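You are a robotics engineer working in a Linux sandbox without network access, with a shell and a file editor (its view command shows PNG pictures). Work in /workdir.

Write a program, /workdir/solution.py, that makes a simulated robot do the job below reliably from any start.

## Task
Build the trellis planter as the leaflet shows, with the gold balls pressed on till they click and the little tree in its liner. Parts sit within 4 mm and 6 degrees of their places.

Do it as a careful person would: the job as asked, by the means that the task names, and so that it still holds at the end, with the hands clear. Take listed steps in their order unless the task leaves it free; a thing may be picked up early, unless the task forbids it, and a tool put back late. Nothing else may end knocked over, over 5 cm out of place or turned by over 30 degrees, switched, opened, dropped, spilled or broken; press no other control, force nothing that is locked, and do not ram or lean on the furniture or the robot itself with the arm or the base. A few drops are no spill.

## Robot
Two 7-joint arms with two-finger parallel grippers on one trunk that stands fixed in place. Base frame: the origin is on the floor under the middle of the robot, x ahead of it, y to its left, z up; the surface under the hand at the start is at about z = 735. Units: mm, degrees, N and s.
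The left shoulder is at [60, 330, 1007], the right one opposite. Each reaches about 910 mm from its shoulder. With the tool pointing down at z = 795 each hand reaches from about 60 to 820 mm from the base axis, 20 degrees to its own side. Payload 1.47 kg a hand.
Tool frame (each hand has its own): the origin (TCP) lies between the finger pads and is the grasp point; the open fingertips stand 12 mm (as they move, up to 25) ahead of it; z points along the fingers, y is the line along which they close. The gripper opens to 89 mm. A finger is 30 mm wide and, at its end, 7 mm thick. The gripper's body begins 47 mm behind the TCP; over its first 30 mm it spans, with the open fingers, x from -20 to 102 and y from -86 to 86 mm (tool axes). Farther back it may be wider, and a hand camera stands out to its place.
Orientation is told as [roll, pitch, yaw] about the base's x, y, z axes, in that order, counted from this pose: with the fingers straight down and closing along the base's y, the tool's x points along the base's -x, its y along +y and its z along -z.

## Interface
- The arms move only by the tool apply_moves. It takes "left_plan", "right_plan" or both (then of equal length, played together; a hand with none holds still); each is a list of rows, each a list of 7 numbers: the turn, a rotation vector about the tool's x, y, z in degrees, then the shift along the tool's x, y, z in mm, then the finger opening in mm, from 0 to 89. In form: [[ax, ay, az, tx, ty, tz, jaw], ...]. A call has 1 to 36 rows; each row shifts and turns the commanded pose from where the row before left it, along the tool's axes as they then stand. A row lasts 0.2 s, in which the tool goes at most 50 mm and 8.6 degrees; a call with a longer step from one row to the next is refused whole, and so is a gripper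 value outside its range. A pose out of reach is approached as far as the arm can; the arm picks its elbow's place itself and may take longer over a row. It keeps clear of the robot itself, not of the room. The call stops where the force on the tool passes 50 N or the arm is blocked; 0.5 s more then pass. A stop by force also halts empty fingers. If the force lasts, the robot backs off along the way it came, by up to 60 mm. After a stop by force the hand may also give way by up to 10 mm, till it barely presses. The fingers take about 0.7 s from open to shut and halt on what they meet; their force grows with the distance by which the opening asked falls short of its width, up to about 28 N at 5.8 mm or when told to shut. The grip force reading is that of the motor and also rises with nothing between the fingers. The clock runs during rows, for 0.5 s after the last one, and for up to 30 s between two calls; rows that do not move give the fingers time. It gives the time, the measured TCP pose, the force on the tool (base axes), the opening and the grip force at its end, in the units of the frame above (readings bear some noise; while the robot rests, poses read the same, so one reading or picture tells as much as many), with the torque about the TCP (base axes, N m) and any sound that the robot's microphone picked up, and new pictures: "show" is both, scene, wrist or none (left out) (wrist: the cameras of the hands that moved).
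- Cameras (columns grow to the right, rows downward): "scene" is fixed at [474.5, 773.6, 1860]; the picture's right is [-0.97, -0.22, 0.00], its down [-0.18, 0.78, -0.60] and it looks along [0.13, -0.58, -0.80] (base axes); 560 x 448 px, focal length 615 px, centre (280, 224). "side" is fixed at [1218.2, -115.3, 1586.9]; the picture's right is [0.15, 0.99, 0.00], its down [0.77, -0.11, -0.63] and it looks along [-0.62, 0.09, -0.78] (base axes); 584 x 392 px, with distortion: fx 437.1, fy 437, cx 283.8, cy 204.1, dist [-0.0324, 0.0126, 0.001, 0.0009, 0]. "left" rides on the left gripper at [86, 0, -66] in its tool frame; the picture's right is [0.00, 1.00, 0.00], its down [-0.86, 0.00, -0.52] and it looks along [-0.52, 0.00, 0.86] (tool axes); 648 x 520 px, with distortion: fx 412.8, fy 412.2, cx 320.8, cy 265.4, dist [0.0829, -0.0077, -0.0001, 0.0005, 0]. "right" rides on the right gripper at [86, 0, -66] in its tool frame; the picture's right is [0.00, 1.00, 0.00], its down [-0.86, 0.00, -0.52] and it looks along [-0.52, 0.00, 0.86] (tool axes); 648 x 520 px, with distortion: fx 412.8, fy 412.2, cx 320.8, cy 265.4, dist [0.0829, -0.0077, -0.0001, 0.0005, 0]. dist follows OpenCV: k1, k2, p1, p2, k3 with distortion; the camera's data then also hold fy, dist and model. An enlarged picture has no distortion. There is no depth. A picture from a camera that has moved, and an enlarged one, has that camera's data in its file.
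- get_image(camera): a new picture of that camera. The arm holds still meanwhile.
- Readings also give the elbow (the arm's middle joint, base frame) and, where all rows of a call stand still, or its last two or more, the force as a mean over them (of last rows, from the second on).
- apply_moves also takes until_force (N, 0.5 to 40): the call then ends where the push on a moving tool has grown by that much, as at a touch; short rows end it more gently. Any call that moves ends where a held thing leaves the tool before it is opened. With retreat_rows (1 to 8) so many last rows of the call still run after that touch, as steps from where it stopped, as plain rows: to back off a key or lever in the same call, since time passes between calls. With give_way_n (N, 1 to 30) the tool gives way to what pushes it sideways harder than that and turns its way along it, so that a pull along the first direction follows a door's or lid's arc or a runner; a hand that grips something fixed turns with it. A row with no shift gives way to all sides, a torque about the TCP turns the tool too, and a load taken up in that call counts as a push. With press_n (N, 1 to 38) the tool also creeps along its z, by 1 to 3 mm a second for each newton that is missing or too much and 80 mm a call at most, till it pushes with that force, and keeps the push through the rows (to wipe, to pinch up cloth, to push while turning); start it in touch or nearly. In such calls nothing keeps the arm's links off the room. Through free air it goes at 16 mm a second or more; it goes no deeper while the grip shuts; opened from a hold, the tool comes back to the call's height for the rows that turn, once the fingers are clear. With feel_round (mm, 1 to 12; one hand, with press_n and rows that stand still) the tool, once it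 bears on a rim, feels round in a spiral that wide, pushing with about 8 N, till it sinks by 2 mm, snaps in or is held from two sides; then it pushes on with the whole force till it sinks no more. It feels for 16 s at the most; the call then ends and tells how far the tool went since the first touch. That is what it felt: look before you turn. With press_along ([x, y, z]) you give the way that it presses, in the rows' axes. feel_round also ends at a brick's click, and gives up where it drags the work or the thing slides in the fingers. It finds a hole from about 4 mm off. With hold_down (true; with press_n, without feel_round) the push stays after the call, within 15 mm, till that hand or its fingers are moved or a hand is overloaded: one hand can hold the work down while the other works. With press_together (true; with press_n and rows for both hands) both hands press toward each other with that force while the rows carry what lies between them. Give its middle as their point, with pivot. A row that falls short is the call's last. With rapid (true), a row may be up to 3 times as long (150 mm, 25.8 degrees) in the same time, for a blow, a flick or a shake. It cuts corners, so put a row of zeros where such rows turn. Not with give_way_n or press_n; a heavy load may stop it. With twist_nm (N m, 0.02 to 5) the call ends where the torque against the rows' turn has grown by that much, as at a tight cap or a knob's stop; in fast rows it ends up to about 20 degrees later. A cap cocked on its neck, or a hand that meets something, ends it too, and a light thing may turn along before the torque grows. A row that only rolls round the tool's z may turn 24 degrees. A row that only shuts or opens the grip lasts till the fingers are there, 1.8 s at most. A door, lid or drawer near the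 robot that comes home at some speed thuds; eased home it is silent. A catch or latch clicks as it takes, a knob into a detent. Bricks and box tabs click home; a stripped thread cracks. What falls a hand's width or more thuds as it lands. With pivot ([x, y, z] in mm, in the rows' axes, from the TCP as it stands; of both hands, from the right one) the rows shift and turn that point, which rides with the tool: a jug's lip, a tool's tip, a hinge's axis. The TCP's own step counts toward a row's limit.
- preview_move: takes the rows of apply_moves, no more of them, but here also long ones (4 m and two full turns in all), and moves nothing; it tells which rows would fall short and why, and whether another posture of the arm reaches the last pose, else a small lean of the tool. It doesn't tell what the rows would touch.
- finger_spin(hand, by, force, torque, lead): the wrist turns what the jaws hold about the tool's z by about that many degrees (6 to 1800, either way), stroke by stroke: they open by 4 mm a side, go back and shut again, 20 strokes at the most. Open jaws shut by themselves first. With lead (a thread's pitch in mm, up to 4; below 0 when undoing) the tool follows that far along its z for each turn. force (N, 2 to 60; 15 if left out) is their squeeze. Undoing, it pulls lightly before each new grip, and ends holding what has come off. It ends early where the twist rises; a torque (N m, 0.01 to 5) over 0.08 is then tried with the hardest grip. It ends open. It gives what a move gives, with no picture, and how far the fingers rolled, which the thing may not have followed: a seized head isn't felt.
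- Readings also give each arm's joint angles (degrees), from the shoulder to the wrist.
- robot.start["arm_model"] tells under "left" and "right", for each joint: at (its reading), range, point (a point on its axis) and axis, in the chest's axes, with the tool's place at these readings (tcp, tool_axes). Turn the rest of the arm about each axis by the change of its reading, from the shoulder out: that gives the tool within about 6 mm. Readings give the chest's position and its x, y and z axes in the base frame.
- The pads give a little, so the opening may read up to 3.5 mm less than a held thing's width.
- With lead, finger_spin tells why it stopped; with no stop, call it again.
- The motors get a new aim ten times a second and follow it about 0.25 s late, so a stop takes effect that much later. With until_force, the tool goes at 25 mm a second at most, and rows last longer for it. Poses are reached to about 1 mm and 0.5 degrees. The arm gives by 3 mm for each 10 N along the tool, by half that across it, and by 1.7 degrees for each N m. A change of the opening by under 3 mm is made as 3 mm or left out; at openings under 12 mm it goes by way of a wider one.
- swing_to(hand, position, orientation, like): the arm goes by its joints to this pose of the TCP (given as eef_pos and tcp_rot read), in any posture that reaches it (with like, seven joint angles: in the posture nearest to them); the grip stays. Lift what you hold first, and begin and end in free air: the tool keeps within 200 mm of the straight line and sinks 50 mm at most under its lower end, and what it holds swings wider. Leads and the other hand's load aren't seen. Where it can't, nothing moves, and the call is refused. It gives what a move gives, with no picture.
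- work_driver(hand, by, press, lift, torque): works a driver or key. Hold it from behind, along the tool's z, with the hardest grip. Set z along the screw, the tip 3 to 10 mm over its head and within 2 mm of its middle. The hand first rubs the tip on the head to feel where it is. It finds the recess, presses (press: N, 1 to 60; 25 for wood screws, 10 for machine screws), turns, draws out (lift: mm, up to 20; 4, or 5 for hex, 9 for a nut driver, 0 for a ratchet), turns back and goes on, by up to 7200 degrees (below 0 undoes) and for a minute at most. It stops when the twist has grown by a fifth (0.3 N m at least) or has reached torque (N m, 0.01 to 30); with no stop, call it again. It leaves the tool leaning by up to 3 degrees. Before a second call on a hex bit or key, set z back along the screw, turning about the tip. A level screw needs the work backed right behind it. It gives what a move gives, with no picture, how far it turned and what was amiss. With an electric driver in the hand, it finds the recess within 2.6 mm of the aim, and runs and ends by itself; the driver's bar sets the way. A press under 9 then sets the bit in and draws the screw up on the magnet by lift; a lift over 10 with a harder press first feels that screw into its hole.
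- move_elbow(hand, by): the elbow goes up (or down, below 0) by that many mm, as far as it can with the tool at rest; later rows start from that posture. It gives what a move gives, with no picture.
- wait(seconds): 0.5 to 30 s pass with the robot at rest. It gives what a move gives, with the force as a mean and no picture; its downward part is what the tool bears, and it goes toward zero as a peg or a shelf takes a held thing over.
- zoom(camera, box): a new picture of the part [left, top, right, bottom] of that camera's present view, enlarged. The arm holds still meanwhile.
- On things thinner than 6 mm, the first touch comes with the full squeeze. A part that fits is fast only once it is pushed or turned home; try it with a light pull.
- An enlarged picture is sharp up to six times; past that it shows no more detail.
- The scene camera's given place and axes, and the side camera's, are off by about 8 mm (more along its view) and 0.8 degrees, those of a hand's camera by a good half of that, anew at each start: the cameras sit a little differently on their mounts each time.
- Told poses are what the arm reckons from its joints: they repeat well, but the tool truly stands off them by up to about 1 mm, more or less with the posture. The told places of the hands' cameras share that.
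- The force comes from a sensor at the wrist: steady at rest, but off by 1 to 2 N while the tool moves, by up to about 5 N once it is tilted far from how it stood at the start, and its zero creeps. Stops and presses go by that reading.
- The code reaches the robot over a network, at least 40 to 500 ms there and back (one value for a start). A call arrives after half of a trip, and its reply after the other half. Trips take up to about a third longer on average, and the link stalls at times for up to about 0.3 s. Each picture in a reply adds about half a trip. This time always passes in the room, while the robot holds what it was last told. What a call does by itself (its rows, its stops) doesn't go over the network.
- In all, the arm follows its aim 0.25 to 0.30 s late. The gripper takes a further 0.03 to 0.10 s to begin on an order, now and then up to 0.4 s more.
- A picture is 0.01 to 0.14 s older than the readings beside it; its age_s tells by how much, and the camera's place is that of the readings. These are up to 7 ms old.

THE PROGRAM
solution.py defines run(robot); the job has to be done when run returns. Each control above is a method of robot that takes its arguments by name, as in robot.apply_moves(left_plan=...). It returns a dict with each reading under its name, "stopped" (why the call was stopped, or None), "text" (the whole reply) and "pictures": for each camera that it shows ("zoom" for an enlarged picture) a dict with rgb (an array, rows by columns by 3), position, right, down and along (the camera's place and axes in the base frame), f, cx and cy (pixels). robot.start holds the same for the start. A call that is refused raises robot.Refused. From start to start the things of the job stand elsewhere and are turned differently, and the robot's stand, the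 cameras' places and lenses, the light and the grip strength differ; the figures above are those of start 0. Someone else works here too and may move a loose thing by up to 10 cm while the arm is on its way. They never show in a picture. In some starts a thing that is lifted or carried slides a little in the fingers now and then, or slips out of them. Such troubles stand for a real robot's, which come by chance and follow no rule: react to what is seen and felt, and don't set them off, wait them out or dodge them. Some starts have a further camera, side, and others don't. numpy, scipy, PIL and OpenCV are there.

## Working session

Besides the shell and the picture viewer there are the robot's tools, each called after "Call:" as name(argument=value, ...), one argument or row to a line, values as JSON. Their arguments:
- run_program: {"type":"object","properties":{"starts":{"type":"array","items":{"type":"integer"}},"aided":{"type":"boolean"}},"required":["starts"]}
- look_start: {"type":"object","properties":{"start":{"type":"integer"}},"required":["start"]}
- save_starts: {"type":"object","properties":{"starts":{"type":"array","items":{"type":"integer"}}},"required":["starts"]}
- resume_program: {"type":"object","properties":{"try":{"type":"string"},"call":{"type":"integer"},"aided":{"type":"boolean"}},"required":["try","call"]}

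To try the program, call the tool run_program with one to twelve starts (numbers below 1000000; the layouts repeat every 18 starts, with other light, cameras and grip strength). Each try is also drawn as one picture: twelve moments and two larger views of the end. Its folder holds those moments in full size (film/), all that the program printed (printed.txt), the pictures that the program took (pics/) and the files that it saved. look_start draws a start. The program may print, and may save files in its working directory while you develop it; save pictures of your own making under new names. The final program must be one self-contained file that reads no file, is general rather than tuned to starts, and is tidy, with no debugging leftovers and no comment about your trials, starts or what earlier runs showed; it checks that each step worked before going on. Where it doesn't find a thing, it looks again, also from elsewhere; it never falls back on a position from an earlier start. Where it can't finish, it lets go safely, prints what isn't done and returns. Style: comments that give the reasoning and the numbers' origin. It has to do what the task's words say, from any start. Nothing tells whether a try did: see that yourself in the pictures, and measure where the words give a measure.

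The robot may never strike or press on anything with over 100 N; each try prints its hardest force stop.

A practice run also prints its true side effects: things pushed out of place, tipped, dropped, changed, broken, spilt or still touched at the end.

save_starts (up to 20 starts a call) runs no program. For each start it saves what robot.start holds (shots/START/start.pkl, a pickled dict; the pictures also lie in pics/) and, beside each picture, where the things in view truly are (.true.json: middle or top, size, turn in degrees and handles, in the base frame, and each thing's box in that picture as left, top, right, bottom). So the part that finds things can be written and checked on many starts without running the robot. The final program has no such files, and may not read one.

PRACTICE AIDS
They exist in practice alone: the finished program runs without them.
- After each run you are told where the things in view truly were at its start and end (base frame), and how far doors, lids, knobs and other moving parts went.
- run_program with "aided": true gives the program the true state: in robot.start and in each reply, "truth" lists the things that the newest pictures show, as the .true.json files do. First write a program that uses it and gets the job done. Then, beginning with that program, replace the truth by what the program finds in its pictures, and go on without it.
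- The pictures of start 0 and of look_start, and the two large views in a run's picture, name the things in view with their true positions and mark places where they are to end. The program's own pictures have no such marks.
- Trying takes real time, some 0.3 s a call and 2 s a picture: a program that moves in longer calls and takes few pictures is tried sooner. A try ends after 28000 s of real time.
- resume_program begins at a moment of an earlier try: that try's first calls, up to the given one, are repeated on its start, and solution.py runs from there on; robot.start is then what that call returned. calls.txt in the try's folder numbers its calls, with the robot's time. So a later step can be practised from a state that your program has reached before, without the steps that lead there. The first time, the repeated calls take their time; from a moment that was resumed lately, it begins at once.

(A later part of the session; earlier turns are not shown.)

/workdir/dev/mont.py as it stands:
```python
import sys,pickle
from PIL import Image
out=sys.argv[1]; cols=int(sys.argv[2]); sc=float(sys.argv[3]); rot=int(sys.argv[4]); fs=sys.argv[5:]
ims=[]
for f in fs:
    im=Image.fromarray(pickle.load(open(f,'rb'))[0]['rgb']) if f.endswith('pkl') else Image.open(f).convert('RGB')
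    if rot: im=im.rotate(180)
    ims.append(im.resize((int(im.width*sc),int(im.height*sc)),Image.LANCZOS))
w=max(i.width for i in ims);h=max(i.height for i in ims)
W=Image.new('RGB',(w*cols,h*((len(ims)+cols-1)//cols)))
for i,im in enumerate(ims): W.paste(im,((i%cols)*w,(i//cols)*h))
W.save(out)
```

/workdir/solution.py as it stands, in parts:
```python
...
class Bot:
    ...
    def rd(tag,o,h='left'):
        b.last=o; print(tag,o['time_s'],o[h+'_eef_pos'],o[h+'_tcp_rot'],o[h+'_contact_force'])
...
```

Call:
run_program(
  starts=[0],
)

```text
start 0: the program ran to its end; ended at 220 s after 154 calls; force stops 0; side effects: none; picture: runs/003_start0/film.png
truly, at the start (base frame, mm): grooved post middle [560.0, -182.0, 813.0], turned -90.0 degrees; grooved post middle [560.0, -234.0, 813.0], turned -90.0 degrees; grooved post middle [560.0, -286.0, 813.0], turned -90.0 degrees; grooved post middle [560.0, -338.0, 813.0], turned -90.0 degrees; trellis panel middle [625.0, 270.0, 794.0], turned -90.0 degrees; trellis panel middle [683.0, 270.0, 794.0], turned -90.0 degrees; trellis panel middle [741.0, 270.0, 794.0], turned -90.0 degrees; trellis panel middle [799.0, 270.0, 794.0], turned -90.0 degrees; planter rim middle [794.0, -10.0, 763.0], turned -90.0 degrees; zinc liner middle [660.0, -194.0, 805.0], turned 127.0 degrees; silk box tree middle [760.0, -327.0, 853.0], turned -78.0 degrees; ball finial middle [523.0, 337.0, 761.0], turned -166.0 degrees; ball finial middle [533.0, 143.0, 761.0], turned 107.0 degrees; ball finial middle [681.0, 132.0, 761.0], turned -64.0 degrees; ball finial middle [828.0, 94.0, 761.0], turned -58.0 degrees; planter base middle [615.0, -10.0, 756.0], turned -90.0 degrees
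truly, at the end (base frame, mm): grooved post middle [560.0, -182.0, 813.0], turned -90.0 degrees; grooved post middle [560.0, -234.0, 813.0], turned -90.0 degrees; grooved post middle [560.0, -286.0, 813.0], turned -90.0 degrees; grooved post middle [560.0, -338.0, 813.0], turned -90.0 degrees; trellis panel middle [625.0, 270.0, 794.0], turned -90.0 degrees; trellis panel middle [683.0, 270.0, 794.0], turned -90.0 degrees; trellis panel middle [741.0, 270.0, 794.0], turned -90.0 degrees; trellis panel middle [799.0, 270.0, 794.0], turned -90.0 degrees; planter rim middle [794.0, -10.0, 763.0], turned -90.0 degrees; zinc liner middle [660.0, -194.0, 805.0], turned 127.0 degrees; silk box tree middle [760.0, -327.0, 853.0], turned -78.0 degrees; ball finial middle [523.0, 337.0, 761.0], turned -166.0 degrees; ball finial middle [533.0, 143.0, 761.0], turned 107.0 degrees; ball finial middle [681.0, 132.0, 761.0], turned -64.0 degrees; ball finial middle [828.0, 94.0, 761.0], turned -58.0 degrees; planter base middle [615.0, -10.0, 756.0], turned -90.0 degrees
-4.1, -127.6] None
w 177.4 [640.7, 132.5, 800.6] [-0.2, -35.1, 0.3] [0.9, 0.3, -0.5]
go left [640. 132. 900.] [0, 0, 0] -> [639.2, 131.2, 899.8] [0.0, -0.2, 0.0] F [0.4, 0.0, -0.4] w 88.7 0.1 q [14.9, 30.9, 5.2, 86.0, -3.0, 63.0, -159.2] None
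go left [740. -10. 850.] [0, -20, -15] -> [740.3, -9.4, 849.3] [0.3, -19.6, -15.1] F [0.7, 0.0, -0.1] w 88.7 0.0 q [23.8, 53.6, 6.2, 62.7, -13.0, 45.3, -160.7] None
w 184.1 [740.2, -9.4, 849.2] [0.3, -19.6, -15.1] [0.6, -0.1, -0.2]
go left [700. -10. 810.] [0, -40, 0] -> [700.7, -10.1, 810.0] [-0.4, -40.2, 0.3] F [1.1, 0.0, -0.5] w 88.7 0.0 q [50.7, 48.0, -26.6, 93.6, -24.8, 9.0, -118.3] None
w 188.7 [700.7, -10.2, 810.0] [-0.4, -40.2, 0.3] [0.9, 0.2, -0.2]
go left [ 600.  -10. 1000.] [0, 0, 0] -> [599.5, -10.9, 999.7] [0.0, 0.0, 0.0] F [0.7, 0.0, -1.1] w 88.7 0.1 q [31.4, 35.4, 1.5, 62.3, -0.9, 82.3, -147.3] None
go left [ 500.  380. 1050.] [0, 0, 0] -> [500.6, 379.6, 1052.0] [0.1, 0.1, 0.0] F [0.0, -0.3, -0.6] w 88.7 0.0 q [60.1, -15.0, -59.2, 110.2, -13.2, 78.0, -175.4] None
go right [ 600. -260.  930.] [0, 0, 0] -> [599.5, -260.0, 929.1] [-0.3, 0.3, -0.1] F [-0.4, 0.0, 0.2] w 88.7 0.0 q [-49.6, 81.4, 107.6, 96.6, -79.0, 106.6, -130.0] None
w 199.4 [599.5, -260.0, 929.1] [-0.3, 0.3, -0.1] [-0.2, -0.1, 0.2]
go right [ 480. -234.  930.] [0, -20, 0] -> [480.1, -234.9, 929.7] [0.0, -20.4, 0.4] F [-0.2, -0.2, 0.3] w 88.7 0.0 q [-71.3, 88.6, 115.4, 140.2, -88.5, 97.7, -112.3] None
go right [ 500. -234.  890.] [0, -45, 0] -> [499.4, -234.0, 890.5] [-0.1, -44.6, -0.2] F [0.0, 0.0, 0.2] w 88.7 0.1 q [-82.6, 91.9, 100.2, 157.1, -124.4, 83.7, -104.8] None
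w 205.3 [499.5, -234.0, 890.5] [-0.1, -44.6, -0.2] [-0.2, -0.1, 0.4]
go right [ 500. -234.  960.] [0, 0, 0] -> [499.6, -233.4, 959.9] [0.1, -0.4, 0.1] F [-0.3, -0.1, -0.1] w 88.7 0.1 q [-58.0, 81.6, 115.4, 115.4, -71.0, 108.4, -117.7] None
go right [ 680. -194.  950.] [0, 0, 0] -> [680.2, -194.1, 949.2] [0.3, 0.0, 0.1] F [-0.4, -0.2, -0.1] w 88.7 0.0 q [-27.1, 76.2, 102.3, 67.3, -81.4, 106.2, -137.2] None
w 212.1 [680.1, -194.1, 949.1] [0.3, 0.0, 0.2] [-0.4, -0.1, 0.0]
go right [ 620. -330. 1000.] [0, -20, 0] -> [620.5, -328.5, 999.9] [-0.1, -19.8, -0.2] F [-0.3, -0.3, 0.1] w 88.7 0.1 q [-64.9, 81.1, 114.9, 108.6, -87.6, 96.8, -134.5] None
go right [ 600. -330.  940.] [0, -40, 0] -> [599.5, -331.3, 941.0] [0.2, -39.9, -0.1] F [-0.1, 0.2, 0.5] w 88.7 0.0 q [-82.0, 93.1, 106.6, 135.2, -112.0, 79.4, -127.0] None
w 219.7 [599.5, -331.3, 941.0] [0.2, -39.9, -0.1] [0.0, 0.3, 0.4]
```

```bash
cd /workdir; R=$(ls -d runs/* | tail -1); head -50 $R/printed.txt | cut -c1-150
```

```text
go right [ 500. -380. 1050.] [0, 0, 0] -> [500.2, -378.3, 1050.0] [0.0, 0.0, 0.0] F [-0.1, -0.3, 0.2] w 88.7 0.0 q [-96.7, 35.4, 110.7, 109.0, -33.0, 
go left [600. -10. 880.] [0, 0, 0] -> [601.2, -9.7, 881.5] [0.0, 0.0, 0.0] F [0.5, 0.1, -0.6] w 88.7 0.0 q [38.0, 38.0, -8.3, 77.9, 5.7, 64.5, -151.0]
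wait 6.3 [601.1, -9.5, 881.1] [0.0, 0.1, 0.0] [0.2, -0.2, -0.1]
wait 7.5 [601.1, -9.5, 881.1] [0.0, 0.1, 0.0] [0.1, -0.1, -0.2]
wait 8.7 [601.1, -9.5, 881.1] [0.0, 0.1, 0.0] [0.3, -0.3, -0.2]
zero 10.5 [599.8, -9.8, 879.8] [0.0, 0.1, 0.0] [0.3, -0.2, -0.1]
zero 11.5 [600.0, -9.8, 879.9] [0.0, 0.0, 0.0] [0.3, 0.0, -0.7]
zero 12.4 [600.0, -9.7, 879.9] [0.0, 0.1, 0.0] [0.5, 0.1, -0.1]
ax0 1 13.6 [600.0, -9.8, 879.9] [0.0, 0.1, 0.0] [0.4, 0.1, -0.6]
ax0 1 14.8 [598.9, -10.0, 880.1] [0.0, 0.1, 0.0] [0.3, 0.1, -0.3]
ax0 1 16.0 [599.1, -10.0, 880.1] [0.0, 0.1, 0.0] [0.4, 0.0, -0.1]
ax0 1 17.2 [599.0, -10.0, 880.1] [0.0, 0.1, 0.0] [0.3, 0.1, -0.2]
ax0 -1 18.3 [599.0, -10.0, 880.1] [0.0, 0.1, 0.0] [0.2, 0.0, -0.4]
ax0 -1 19.5 [599.0, -10.0, 880.1] [0.0, 0.1, 0.0] [0.7, 0.1, -0.1]
ax0 -1 20.7 [600.2, -9.6, 880.0] [0.0, 0.0, 0.0] [0.6, -0.3, -0.3]
ax0 -1 21.9 [600.1, -9.6, 880.1] [0.0, 0.1, 0.0] [0.3, -0.5, -0.1]
ax1 1 23.1 [600.1, -9.6, 880.1] [0.0, 0.1, 0.0] [0.3, -0.3, 0.1]
ax1 1 24.2 [600.1, -9.6, 880.1] [0.0, 0.1, 0.0] [0.2, -0.1, -0.5]
ax1 1 25.4 [599.7, -8.7, 880.0] [0.0, 0.1, 0.0] [0.1, -0.1, -0.2]
ax1 1 26.6 [599.7, -8.8, 879.9] [0.0, 0.1, 0.0] [0.4, -0.2, -0.2]
ax1 -1 27.8 [599.7, -8.7, 879.9] [0.0, 0.1, 0.0] [0.4, 0.2, -0.2]
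ax1 -1 29.0 [599.7, -8.8, 879.9] [0.0, 0.1, 0.0] [0.1, -0.2, -0.2]
ax1 -1 30.2 [599.9, -9.7, 880.0] [0.0, 0.1, 0.0] [0.3, -0.2, -0.4]
ax1 -1 31.3 [599.9, -9.6, 880.1] [0.0, 0.0, 0.0] [0.5, 0.0, -0.3]
ax2 1 32.5 [599.9, -9.6, 880.1] [0.0, 0.0, 0.0] [0.3, -0.4, -0.3]
ax2 1 33.7 [600.0, -9.5, 879.0] [0.0, 0.1, 0.0] [0.1, 0.0, -0.2]
ax2 1 34.9 [600.1, -9.6, 879.5] [0.0, 0.1, 0.0] [0.2, -0.2, -0.3]
ax2 1 36.0 [600.1, -9.6, 879.5] [0.0, 0.1, 0.0] [0.3, -0.2, -0.2]
ax2 -1 37.2 [600.1, -9.6, 879.5] [0.0, 0.0, 0.0] [0.2, -0.3, -0.4]
ax2 -1 38.4 [600.1, -9.6, 879.5] [0.0, 0.1, 0.0] [0.2, -0.2, -0.5]
ax2 -1 39.6 [600.1, -9.6, 879.5] [0.0, 0.1, 0.0] [-0.1, 0.0, -0.4]
ax2 -1 40.8 [600.1, -9.8, 880.4] [0.0, 0.0, 0.0] [0.7, 0.0, -0.4]
go left [ 590.  -10. 1000.] [0, 0, 0] -> [589.7, -10.2, 999.9] [0.0, 0.0, 0.0] F [0.4, 0.1, -0.2] w 88.7 0.0 q [39.2, 33.2, -10.1, 66.3, 5.6, 81.0, -1
go left [590. -10. 880.] [0, 0, 0] -> [589.7, -10.0, 880.2] [0.0, 0.0, 0.0] F [0.4, -0.1, -0.6] w 88.7 0.0 q [38.6, 36.0, -8.0, 81.4, 5.3, 63.0, -150.
w 46.0 [589.7, -9.9, 880.2] [0.0, 0.1, 0.0] [0.4, -0.2, -0.4]
go left [615. -35. 880.] [0, 0, 90] -> [614.9, -34.6, 879.7] [0.0, 0.1, 90.0] F [-0.1, 0.0, -0.5] w 88.7 0.2 q [48.6, 46.4, -25.0, 67.4, 19.1, 70.0, -
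w 51.8 [614.9, -34.7, 879.7] [0.0, 0.1, 90.0] [-0.1, 0.0, -0.7]
go left [640. -10. 880.] [0, 0, 170] -> [640.2, -10.1, 880.1] [0.0, -0.1, 170.0] F [0.4, -0.1, -0.2] w 88.7 0.0 q [51.0, 52.1, -37.5, 62.3, 29.9, 74.5
w 57.5 [640.2, -10.1, 880.1] [0.0, -0.1, 170.0] [0.4, -0.3, -0.1]
go left [615. -35. 930.] [0, 0, 80] -> [614.9, -35.5, 930.5] [-0.5, -0.2, 80.2] F [0.4, -0.3, -0.3] w 88.7 0.1 q [46.7, 44.2, -23.0, 62.0, 15.9, 76.3,
w 63.4 [614.9, -35.4, 930.4] [-0.5, -0.2, 80.2] [0.2, -0.4, -0.4]
go left [560. -10. 930.] [0, 0, 0] -> [560.3, -9.9, 930.3] [-0.2, 0.1, -0.1] F [0.2, -0.1, -0.3] w 88.7 0.1 q [41.8, 28.3, -9.9, 85.2, 5.3, 67.0, -149
w 69.1 [560.4, -9.9, 930.3] [-0.2, 0.1, -0.1] [0.3, -0.2, -0.4]
go left [580. -10. 870.] [0, -25, 0] -> [579.4, -10.0, 869.7] [0.1, -24.9, -0.3] F [0.8, 0.4, 0.0] w 88.7 0.2 q [55.0, 25.0, -20.7, 110.3, -14.0, 26.9
w 73.6 [579.4, -10.1, 869.6] [0.1, -24.8, -0.3] [0.3, 0.4, -0.2]
go left [600.  30. 900.] [-25, 0, 0] -> [599.9, 30.3, 899.9] [-24.7, 0.1, 0.0] F [0.4, 0.0, -0.5] w 88.7 0.1 q [20.0, 25.8, 2.8, 98.1, 28.6, 50.0, -17
w 78.0 [599.9, 30.2, 900.0] [-24.7, 0.1, 0.0] [0.4, -0.2, -0.3]
go left [600. -10. 830.] [0, 0, 0] -> [600.3, -10.0, 830.5] [0.1, -0.4, 0.1] F [0.5, 0.3, -0.4] w 88.7 0.1 q [36.4, 40.7, -5.7, 81.8, 4.1, 57.4, -150.
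w 82.3 [600.3, -9.9, 830.4] [0.1, -0.4, 0.1] [0.4, -0.3, -0.4]
go left [600. -10. 830.] [0, 0, 0] -> [600.0, -10.4, 829.6] [-0.1, 0.1, 0.1] F [0.4, 0.0, -0.2] w 50.0 0.0 q [36.2, 41.1, -5.4, 81.3, 4.4, 57.9, -150.
```

```bash
cd /workdir; R=runs/003_start0; python3 dev/mont.py dev/a.png 3 1 1 $R/{panelAz,panelBz,panelCz,ballAz,rimAz,rimBz,postAz,postBz,linerAz}.pkl;  python3 dev/mont.py dev/b.png 3 0.8 1 $R/{treeAz,fin_left89,fin_left50,fin_left24,fin_left0,finz_left}.pkl
```

```text
(no output)
```

View /workdir/dev/a.png

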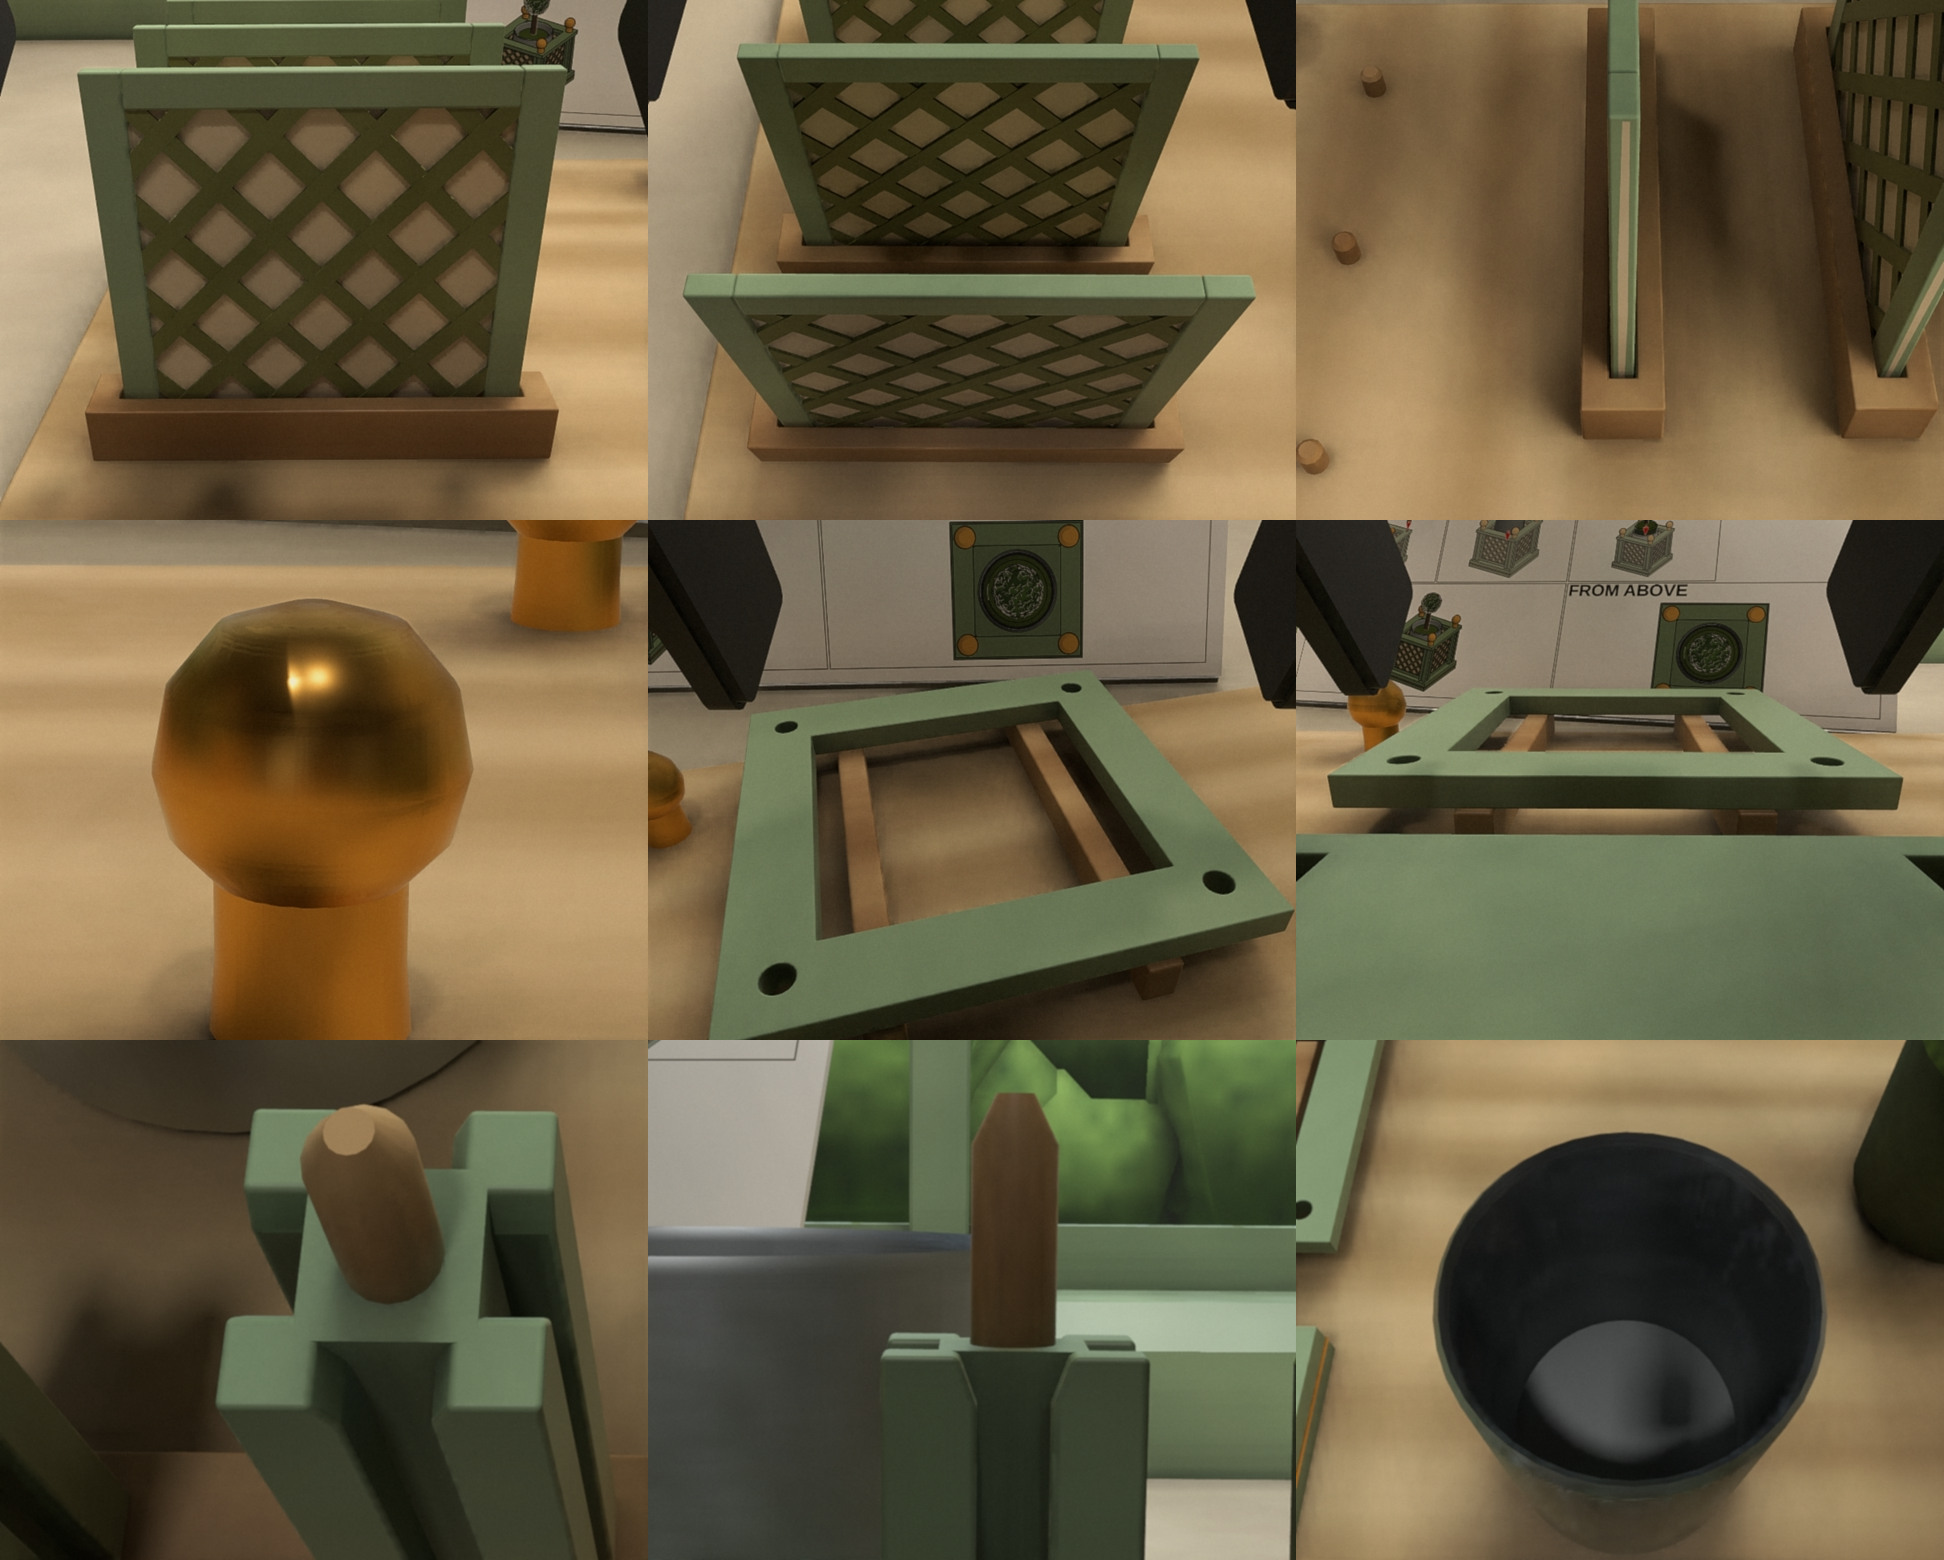

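View /workdir/dev/b.png

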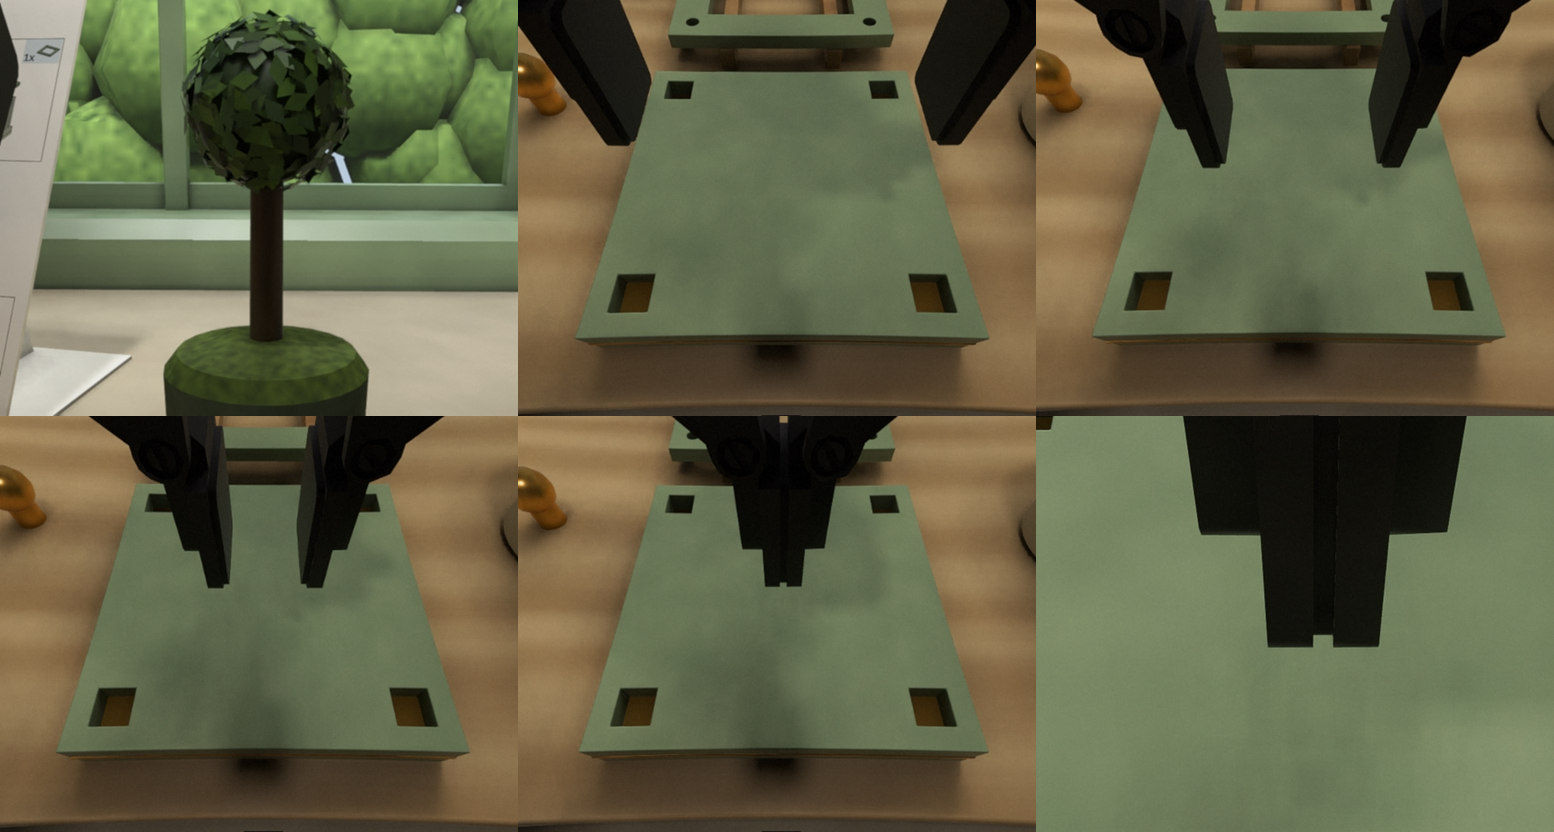

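```bash
cd /workdir; cat > dev/v0.py <<'E'
import numpy as np, cv2, pickle
from scipy.spatial.transform import Rotation as Rot
from scipy.ndimage import gaussian_filter1d
R0=np.diag([-1.,1.,-1.])
def rpy2R(rpy): return Rot.from_euler('xyz',rpy,degrees=True).as_matrix()@R0
def turn(v): return Rot.from_rotvec(v,degrees=True).as_matrix()
class View:
    def __init__(s,pic,rd=None):
        s.rgb=pic['rgb'].astype(np.float32); s.rd=rd
        s.f=np.array([pic['f'],pic.get('fy',pic['f'])]); s.c=np.array([pic['cx'],pic['cy']]); s.dist=np.array(pic.get('dist',np.zeros(5)),float)
        s.R0=Rot.from_matrix(np.column_stack([pic['right'],pic['down'],pic['along']])).as_matrix(); s.p0=np.array(pic['position'],float)
        s.mount(np.zeros(6)); s.fs=1; s.off=np.array([-.5,-.5]); s.dk=0
    def mount(s,m):
        s.p=s.p0+s.R0@m[:3]; s.R=s.R0@turn(m[3:6])
    def project(s,P):
        q=(P-s.p)@s.R; x=q[...,0]/q[...,2]; y=q[...,1]/q[...,2]; r=x*x+y*y
        k1,k2,p1,p2,k3=s.dist; g=1+r*(k1+s.dk+r*(k2+r*k3))
        return np.stack([x*g+2*p1*x*y+p2*(r+2*x*x),y*g+p1*(r+2*y*y)+2*p2*x*y],-1)*s.f*s.fs+s.c+s.off
    def ray(s,uv):
        K=np.array([[s.f[0]*s.fs,0,s.c[0]+s.off[0]],[0,s.f[1]*s.fs,s.c[1]+s.off[1]],[0,0,1]])
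        q=cv2.undistortPoints(np.array(uv,float).reshape(-1,1,2),K,s.dist).reshape(-1,2)
        return np.c_[q,np.ones(len(q))]@s.R.T
    def onplane(s,uv,ax,val):
        d=s.ray(uv); return s.p+d*((val-s.p[ax])/d[:,ax])[:,None]
def load(f): return View(*pickle.load(open(f,'rb')))
def seg(a,b,n):
    a=np.array(a,float);b=np.array(b,float);t=(np.arange(n)+1)/(n+1)
    return np.c_[a+t[:,None]*(b-a),np.tile((b-a)/np.linalg.norm(b-a),(n,1))]
def square(cx,cy,z,h,n):
    c=[(cx-h,cy-h,z),(cx+h,cy-h,z),(cx+h,cy+h,z),(cx-h,cy+h,z)]
    return np.vstack([seg(c[i],c[(i+1)%4],n) for i in range(4)])
def measure(v,uv,nrm,reach):
    s=np.arange(-reach-2,reach+2.01,0.5); tg=nrm[:,::-1]*[1,-1]
    prof=0
    for t in(-1.5,0,1.5):
        g=(uv[:,None]+s[None,:,None]*nrm[:,None]+t*tg[:,None]).astype(np.float32)
        prof=prof+cv2.remap(v.rgb,g[...,0],g[...,1],cv2.INTER_LINEAR,borderMode=cv2.BORDER_REPLICATE)/3
    d=np.linalg.norm(gaussian_filter1d(prof,1.5,axis=1,order=1,mode='nearest'),axis=2)*2
    pk=(d[:,1:-1]>=d[:,:-2])&(d[:,1:-1]>d[:,2:])
    sc=pk*d[:,1:-1]*np.exp(-0.5*(s[1:-1]/reach*1.5)**2)
    k=sc.argmax(1)+1;i=np.arange(len(k));a,b,c=d[i,k-1],d[i,k],d[i,k+1]
    off=s[k]+0.25*(a-c)/np.minimum(a-2*b+c,-1e-6)
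    H,W=v.rgb.shape[:2]
    ok=(sc.max(1)>0)&(b>3)&(uv[:,0]>3)&(uv[:,1]>3)&(uv[:,0]<W-4)&(uv[:,1]<H-4)
    return off,ok
def fit(views,fn,x0,sig,reaches=(14,10,6,3,2,2)):
    x=np.array(x0,float); x0=x.copy(); sig=np.array(sig,float)
    for reach in reaches:
        T=[]
        for i,v in enumerate(views):
            E=fn(x,v,i); uv=v.project(E[:,:3]); t=v.project(E[:,:3]+0.1*E[:,3:])-uv; t/=np.linalg.norm(t,axis=1)[:,None]; n=t[:,::-1]*[1,-1]
            off,ok=measure(v,uv,n,reach); T.append((uv+n*off[:,None],n,ok))
        def res(x): return np.concatenate([((v.project(fn(x,v,i)[:,:3])-T[i][0])*T[i][1]).sum(1)[T[i][2]] for i,v in enumerate(views)])
        r=res(x); J=np.stack([(res(x+np.eye(len(x))[k]*1e-3)-r)/1e-3 for k in range(len(x))],1); d=np.zeros(len(x))
        for it in range(8):
            c=max(0.4,reach/2*0.7**it); w=1/(1+((r+J@d)/c)**2)
            H=J.T@(J*w[:,None])+np.diag(1/sig**2); d=-np.linalg.solve(H,J.T@(w*r)+(x-x0)/sig**2)
        x+=d
    r=res(x)
    return x,np.median(abs(r)),np.mean(abs(r)<1),np.sqrt(np.diag(np.linalg.inv(H)))
def base_edges(s=58,w=7,h=74):
    return np.vstack([square(0,0,0,h,30)]+[square(a*s,b*s,0,w,4) for a in(-1,1) for b in(-1,1)])
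def place(E,p,R): return np.c_[E[:,:3]@R.T+p,E[:,3:]@R.T]
E
cat > dev/cal.py <<'E'
from v0 import *
np.set_printoptions(precision=2,suppress=True,linewidth=200)
R='../runs/003_start0/'
for h in('left','right'):
    V=[load(R+f'cal_{h}{i}.pkl') for i in range(7)]+[load(R+f'fin_{h}50.pkl')]
    for v in V[:3]:
        Rt=rpy2R(v.rd[h+'_tcp_rot']); print('told mount',Rt.T@(v.p0-v.rd[h+'_eef_pos']),Rot.from_matrix(Rt.T@v.R0).as_euler('xyz',degrees=True))
    def fn(x,v,i):
        v.mount(x[:6]); v.fs=1+x[12]/100; v.dk=x[13]/100; return place(base_edges(x[10],x[11]),x[6:9],turn([0,0,x[9]]))
    for sf in(3,1e-4):
        x,m,fr,sd=fit(V,fn,[0]*6+[615,-10,767,0,58,7,0,0],[5,5,5,1,1,1,20,20,20,5,3,3,sf,sf]); print(h,x,m,fr,'\n  ',sd)
    for v in V:
        def f1(y,v,i): v.mount(x[:6]); return place(base_edges(x[10],x[11]),y[:3],turn(y[3:]))
        y,m,fr,sd=fit([v],f1,[*x[6:9],0,0,x[9]],[10]*6,(4,2,2)); print('   ',y,round(m,2),round(fr,2),sd)
E
cd dev; time python3 cal.py
```

```text
told mount [ 86.41   1.3  -65.75] [-31.2    0.07  89.95]
told mount [ 84.72  -0.1  -66.05] [-31.23  -0.06  89.99]
told mount [ 86.04  -1.48 -66.15] [-31.12  -0.06  89.97]
left [  1.7    4.39   2.83   0.3   -0.09   0.05 614.73  -7.83 766.19   0.05  58.12   7.36  -0.12   0.07] 0.21815379618562966 0.9964838255977496 
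   [0.16 0.13 0.37 0.03 0.04 0.06 0.03 0.03 0.11 0.06 0.03 0.03 0.13 0.49]
left [  1.63   4.4    2.67   0.3   -0.07   0.04 614.73  -7.83 766.15   0.07  58.12   7.36  -0.     0.  ] 0.21316445170639145 0.9964813511611541 
   [0.16 0.11 0.09 0.02 0.04 0.06 0.03 0.03 0.1  0.06 0.03 0.03 0.   0.  ]
    [614.83  -7.82 766.02  -0.06  -0.06   0.06] 0.09 1.0 [0.07 0.09 0.12 0.16 0.1  0.05]
    [614.74  -7.79 766.29   0.03  -0.09   0.05] 0.1 1.0 [0.09 0.07 0.12 0.1  0.16 0.06]
    [614.8   -8.1  766.22   0.16   0.11   0.08] 0.12 1.0 [0.07 0.08 0.13 0.16 0.1  0.05]
    [614.75  -7.65 766.23   0.05  -0.13   0.05] 0.1 1.0 [0.1  0.08 0.2  0.15 0.23 0.07]
    [614.77  -7.77 765.74   0.02  -0.05   0.06] 0.09 1.0 [0.12 0.1  0.21 0.21 0.13 0.08]
    [614.79  -7.75 766.02   0.02  -0.04   0.02] 0.11 1.0 [0.07 0.07 0.08 0.11 0.06 0.05]
    [614.59  -7.93 766.06   0.     0.02   0.05] 0.08 1.0 [0.07 0.07 0.19 0.15 0.13 0.05]
    [614.75  -7.9  766.3   -0.08  -0.05   0.04] 0.11 0.98 [0.05 0.11 0.08 0.17 0.07 0.05]
told mount [ 85.1  -0.1 -66.6] [-31.2   0.1  90. ]
told mount [ 86.03  -1.28 -66.9 ] [-31.2    0.01  89.98]
told mount [ 86.03  -1.28 -66.9 ] [-31.2    0.01  89.98]
right [  3.56  -1.88  -9.27  -0.45  -0.22  -0.41 616.67  -9.81 767.82  -0.06  58.05   7.26   0.08  -0.45] 0.18760707948905722 0.992296918767507 
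   [0.18 0.14 0.44 0.03 0.04 0.06 0.05 0.05 0.12 0.07 0.03 0.03 0.15 0.58]
right [  3.55  -1.82  -9.32  -0.44  -0.22  -0.41 616.68  -9.81 767.89  -0.06  58.06   7.26   0.    -0.  ] 0.19189402974324254 0.9901960784313726 
   [0.18 0.12 0.1  0.03 0.04 0.06 0.05 0.05 0.11 0.07 0.03 0.03 0.   0.  ]
    [616.85  -9.58 767.79   0.01  -0.17  -0.06] 0.08 1.0 [0.08 0.09 0.14 0.17 0.1  0.06]
    [616.62  -9.85 768.02  -0.02  -0.05  -0.07] 0.1 1.0 [0.07 0.08 0.17 0.12 0.15 0.06]
    [616.61  -9.85 768.01  -0.01  -0.05  -0.07] 0.1 1.0 [0.07 0.08 0.17 0.12 0.15 0.06]
    [616.62  -9.86 768.02  -0.01  -0.05  -0.07] 0.1 1.0 [0.07 0.08 0.17 0.12 0.15 0.06]
    [616.8   -9.76 767.36  -0.01  -0.17  -0.07] 0.11 1.0 [0.14 0.1  0.23 0.22 0.13 0.08]
    [616.92  -9.85 767.71   0.02  -0.1   -0.08] 0.12 1.0 [0.1  0.08 0.09 0.11 0.07 0.06]
    [616.71  -9.81 767.59  -0.13  -0.04  -0.08] 0.09 1.0 [0.09 0.08 0.22 0.16 0.13 0.06]
    [616.75 -10.01 767.67  -0.02  -0.08  -0.09] 0.16 0.97 [0.06 0.11 0.09 0.18 0.08 0.06]
real	0m1.999s
user	0m1.984s
sys	0m0.144s
```

```bash
cd /workdir; R=runs/003_start0; grep -n "^go" $R/printed.txt | sed -n '3,32p' | sed 's/F \[[^]]*\] w [^q]*//' | cut -c1-260; cd dev; cat > t.py <<'E'
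from v0 import *
import glob
np.set_printoptions(precision=2,suppress=True,linewidth=200)
for f in sorted(glob.glob('../runs/003_start0/*.pkl')):
    v=load(f)
    h=min(('left','right'),key=lambda h:np.linalg.norm(v.p0-v.rd[h+'_eef_pos']))
    if f.endswith('z.pkl') or 'fin' in f: continue
    Rt=rpy2R(v.rd[h+'_tcp_rot']); print(f[19:],h,v.rd[h+'_eef_pos'],v.rd[h+'_tcp_rot'],v.p0-v.rd[h+'_eef_pos']-Rt@[86,0,-66],Rot.from_matrix(Rt.T@v.R0).as_euler('xyz',degrees=True))
E
python3 t.py
```

```text
33:go left [ 590.  -10. 1000.] [0, 0, 0] -> [589.7, -10.2, 999.9] [0.0, 0.0, 0.0] q [39.2, 33.2, -10.1, 66.3, 5.6, 81.0, -150.2] None
34:go left [590. -10. 880.] [0, 0, 0] -> [589.7, -10.0, 880.2] [0.0, 0.0, 0.0] q [38.6, 36.0, -8.0, 81.4, 5.3, 63.0, -150.3] None
36:go left [615. -35. 880.] [0, 0, 90] -> [614.9, -34.6, 879.7] [0.0, 0.1, 90.0] q [48.6, 46.4, -25.0, 67.4, 19.1, 70.0, -66.0] None
38:go left [640. -10. 880.] [0, 0, 170] -> [640.2, -10.1, 880.1] [0.0, -0.1, 170.0] q [51.0, 52.1, -37.5, 62.3, 29.9, 74.5, 7.0] None
40:go left [615. -35. 930.] [0, 0, 80] -> [614.9, -35.5, 930.5] [-0.5, -0.2, 80.2] q [46.7, 44.2, -23.0, 62.0, 15.9, 76.3, -73.7] None
42:go left [560. -10. 930.] [0, 0, 0] -> [560.3, -9.9, 930.3] [-0.2, 0.1, -0.1] q [41.8, 28.3, -9.9, 85.2, 5.3, 67.0, -149.1] None
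44:go left [580. -10. 870.] [0, -25, 0] -> [579.4, -10.0, 869.7] [0.1, -24.9, -0.3] q [55.0, 25.0, -20.7, 110.3, -14.0, 26.9, -131.3] None
46:go left [600.  30. 900.] [-25, 0, 0] -> [599.9, 30.3, 899.9] [-24.7, 0.1, 0.0] q [20.0, 25.8, 2.8, 98.1, 28.6, 50.0, -174.9] None
48:go left [600. -10. 830.] [0, 0, 0] -> [600.3, -10.0, 830.5] [0.1, -0.4, 0.1] q [36.4, 40.7, -5.7, 81.8, 4.1, 57.4, -150.0] None
50:go left [600. -10. 830.] [0, 0, 0] -> [600.0, -10.4, 829.6] [-0.1, 0.1, 0.1] q [36.2, 41.1, -5.4, 81.3, 4.4, 57.9, -150.2] None
52:go left [600. -10. 830.] [0, 0, 0] -> [600.0, -10.4, 829.7] [-0.1, 0.1, 0.1] q [36.2, 41.1, -5.4, 81.3, 4.4, 57.9, -150.2] None
54:go left [600. -10. 830.] [0, 0, 0] -> [599.7, -9.4, 830.9] [-0.1, 0.1, 0.1] q [36.1, 40.8, -5.4, 81.5, 4.3, 57.9, -150.2] None
56:go left [ 600.  -10. 1000.] [0, 0, 0] -> [599.7, -9.8, 1000.2] [-0.2, -0.2, -0.3] q [35.8, 35.1, -6.0, 62.9, 3.6, 82.0, -149.9] None
57:go left [ 500.  380. 1050.] [0, 0, 0] -> [501.2, 377.4, 1052.2] [0.1, 0.3, 0.0] q [60.8, -14.8, -59.7, 109.9, -13.1, 78.2, -175.3] None
58:go right [ 590.  -10. 1000.] [0, 0, 0] -> [590.7, -13.1, 1000.1] [0.0, 0.0, 0.0] q [-5.5, 43.5, 61.5, 69.2, -37.3, 87.1, -130.1] None
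59:go right [590. -10. 880.] [0, 0, 0] -> [589.6, -9.2, 879.8] [0.0, -0.1, 0.0] q [-8.4, 49.3, 58.8, 82.7, -43.0, 72.1, -125.3] None
61:go right [615. -35. 880.] [0, 0, 90] -> [606.0, -25.6, 880.3] [0.3, -0.1, 58.7] q [-15.9, 81.3, 98.3, 77.8, -82.9, 99.7, -175.6] None
63:go right [640. -10. 880.] [0, 0, 170] -> [606.1, -25.6, 880.1] [0.2, 0.0, 58.7] q [-15.8, 81.2, 98.1, 77.6, -82.8, 99.7, -175.6] None
65:go right [615. -35. 930.] [0, 0, 80] -> [606.1, -25.6, 880.1] [0.2, 0.0, 58.7] q [-15.8, 81.2, 98.1, 77.6, -82.8, 99.7, -175.6] None
67:go right [560. -10. 930.] [0, 0, 0] -> [560.3, -10.0, 929.3] [-0.1, 0.1, -0.2] q [-17.2, 74.9, 99.7, 83.5, -75.8, 101.2, -110.9] None
69:go right [580. -10. 870.] [0, -25, 0] -> [579.6, -9.6, 870.0] [0.1, -25.2, 0.0] q [-27.0, 76.4, 93.0, 107.7, -101.2, 84.8, -97.6] None
71:go right [600. -50. 900.] [25, 0, 0] -> [600.1, -49.7, 900.3] [24.8, -0.3, 0.0] q [-36.1, 91.0, 103.7, 95.9, -77.5, 82.1, -119.7] None
73:go right [600. -10. 830.] [0, 0, 0] -> [599.2, -9.9, 830.4] [0.1, 0.2, -0.1] q [-15.3, 82.0, 91.6, 79.9, -82.1, 93.0, -115.0] None
75:go right [600. -10. 830.] [0, 0, 0] -> [600.3, -9.8, 829.3] [0.1, 0.3, -0.1] q [-15.1, 82.1, 91.5, 79.6, -82.2, 92.9, -115.2] None
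77:go right [600. -10. 830.] [0, 0, 0] -> [600.1, -10.5, 830.3] [0.2, -0.2, -0.1] q [-15.7, 81.9, 91.5, 80.4, -82.4, 92.5, -114.9] None
79:go right [600. -10. 830.] [0, 0, 0] -> [600.1, -10.0, 830.2] [-0.4, 0.1, 0.4] q [-14.9, 81.7, 91.2, 79.4, -82.1, 93.1, -115.6] None
81:go right [ 600.  -10. 1000.] [0, 0, 0] -> [600.1, -10.9, 999.4] [0.0, -0.2, -0.2] q [-7.6, 68.7, 99.7, 62.9, -74.8, 107.7, -120.2] None
82:go right [ 500. -380. 1050.] [0, 0, 0] -> [499.3, -378.9, 1050.0] [0.4, -0.2, 0.0] q [-70.0, 78.6, 126.1, 104.5, -66.8, 120.2, -135.3] None
83:go left [560. 270. 860.] [0, -30, 0] -> [560.0, 271.5, 859.5] [0.3, -30.1, -0.2] q [57.1, 7.5, -48.1, 145.2, 6.3, 0.2, -175.6] None
85:go left [560. 270. 920.] [0, 0, 0] -> [559.6, 270.4, 919.7] [-0.2, 0.0, -0.2] q [19.7, 9.3, -13.6, 114.0, 2.9, 57.1, -175.5] None
ballA.pkl left [640.7, 132.5, 800.6] [-0.2, -35.1, 0.3] [-0.59  1.64 -0.15] [-31.1    0.1   89.96]
cal_left0.pkl left [589.7, -9.9, 880.2] [0.0, 0.1, 0.0] [-0.42  1.3  -0.25] [-31.2    0.07  89.95]
cal_left1.pkl left [614.9, -34.7, 879.7] [0.0, 0.1, 90.0] [0.1  1.28 0.05] [-31.23  -0.06  89.99]
cal_left2.pkl left [640.2, -10.1, 880.1] [0.0, -0.1, 170.0] [0.29 1.45 0.15] [-31.12  -0.06  89.97]
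cal_left3.pkl left [614.9, -35.4, 930.4] [-0.5, -0.2, 80.2] [0.04 1.27 0.  ] [-31.23   0.04  89.91]
cal_left4.pkl left [560.4, -9.9, 930.3] [-0.2, 0.1, -0.1] [-0.42  1.52 -0.05] [-31.1    0.08  89.92]
cal_left5.pkl left [579.4, -10.1, 869.6] [0.1, -24.8, -0.3] [-0.35  1.66 -0.04] [-31.19   0.07  89.99]
cal_left6.pkl left [599.9, 30.2, 900.0] [-24.7, 0.1, 0.0] [-0.4   1.92  0.09] [-31.17   0.07  89.96]
cal_right0.pkl right [589.4, -9.0, 880.0] [0.0, 0.0, 0.0] [ 0.9 -0.1  0.6] [-31.2   0.1  90. ]
cal_right1.pkl right [606.1, -25.6, 880.1] [0.2, 0.0, 58.7] [ 1.08 -0.7   0.9 ] [-31.2    0.01  89.98]
cal_right2.pkl right [606.1, -25.6, 880.1] [0.2, 0.0, 58.7] [ 1.08 -0.7   0.9 ] [-31.2    0.01  89.98]
cal_right3.pkl right [606.1, -25.6, 880.1] [0.2, 0.0, 58.7] [ 1.08 -0.7   0.9 ] [-31.2    0.01  89.98]
cal_right4.pkl right [560.2, -9.9, 929.3] [-0.1, 0.1, -0.2] [ 0.78 -0.21  0.55] [-31.18   0.09  89.91]
cal_right5.pkl right [579.7, -9.6, 870.1] [0.1, -25.2, 0.0] [ 0.82 -0.18  0.6 ] [-31.17   0.04  90.01]
cal_right6.pkl right [600.2, -49.8, 900.2] [24.8, -0.3, 0.0] [ 0.71 -0.42  0.84] [-31.17   0.03  89.94]
linerA.pkl right [680.1, -194.1, 949.1] [0.3, 0.0, 0.2] [ 1.1  -0.35  0.6 ] [-31.14   0.06  90.  ]
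panelA.pkl left [560.1, 271.4, 859.6] [0.3, -30.1, -0.2] [-0.5   1.57  0.03] [-31.09   0.11  89.96]
panelB.pkl left [649.5, 270.8, 889.8] [0.0, 0.0, 0.3] [-0.5   1.75  0.1 ] [-31.17   0.06  89.98]
panelC.pkl left [625.3, 200.2, 890.1] [-0.1, 0.0, 89.9] [0.07 1.1  0.  ] [-31.2    0.01  90.  ]
postA.pkl right [599.5, -260.0, 929.1] [-0.3, 0.3, -0.1] [ 0.85 -0.3   0.95] [-31.16   0.07  89.97]
postB.pkl right [499.5, -234.0, 890.5] [-0.1, -44.6, -0.2] [ 0.98 -0.29  0.59] [-31.13   0.11  89.98]
rimA.pkl left [740.2, -9.4, 849.2] [0.3, -19.6, -15.1] [-0.52  1.76 -0.03] [-31.1    0.1   89.99]
rimB.pkl left [700.7, -10.2, 810.0] [-0.4, -40.2, 0.3] [-0.61  1.91 -0.3 ] [-31.11   0.01  90.03]
treeA.pkl right [599.5, -331.3, 941.0] [0.2, -39.9, -0.1] [ 0.91 -0.06  0.43] [-31.11  -0.    90.03]
```

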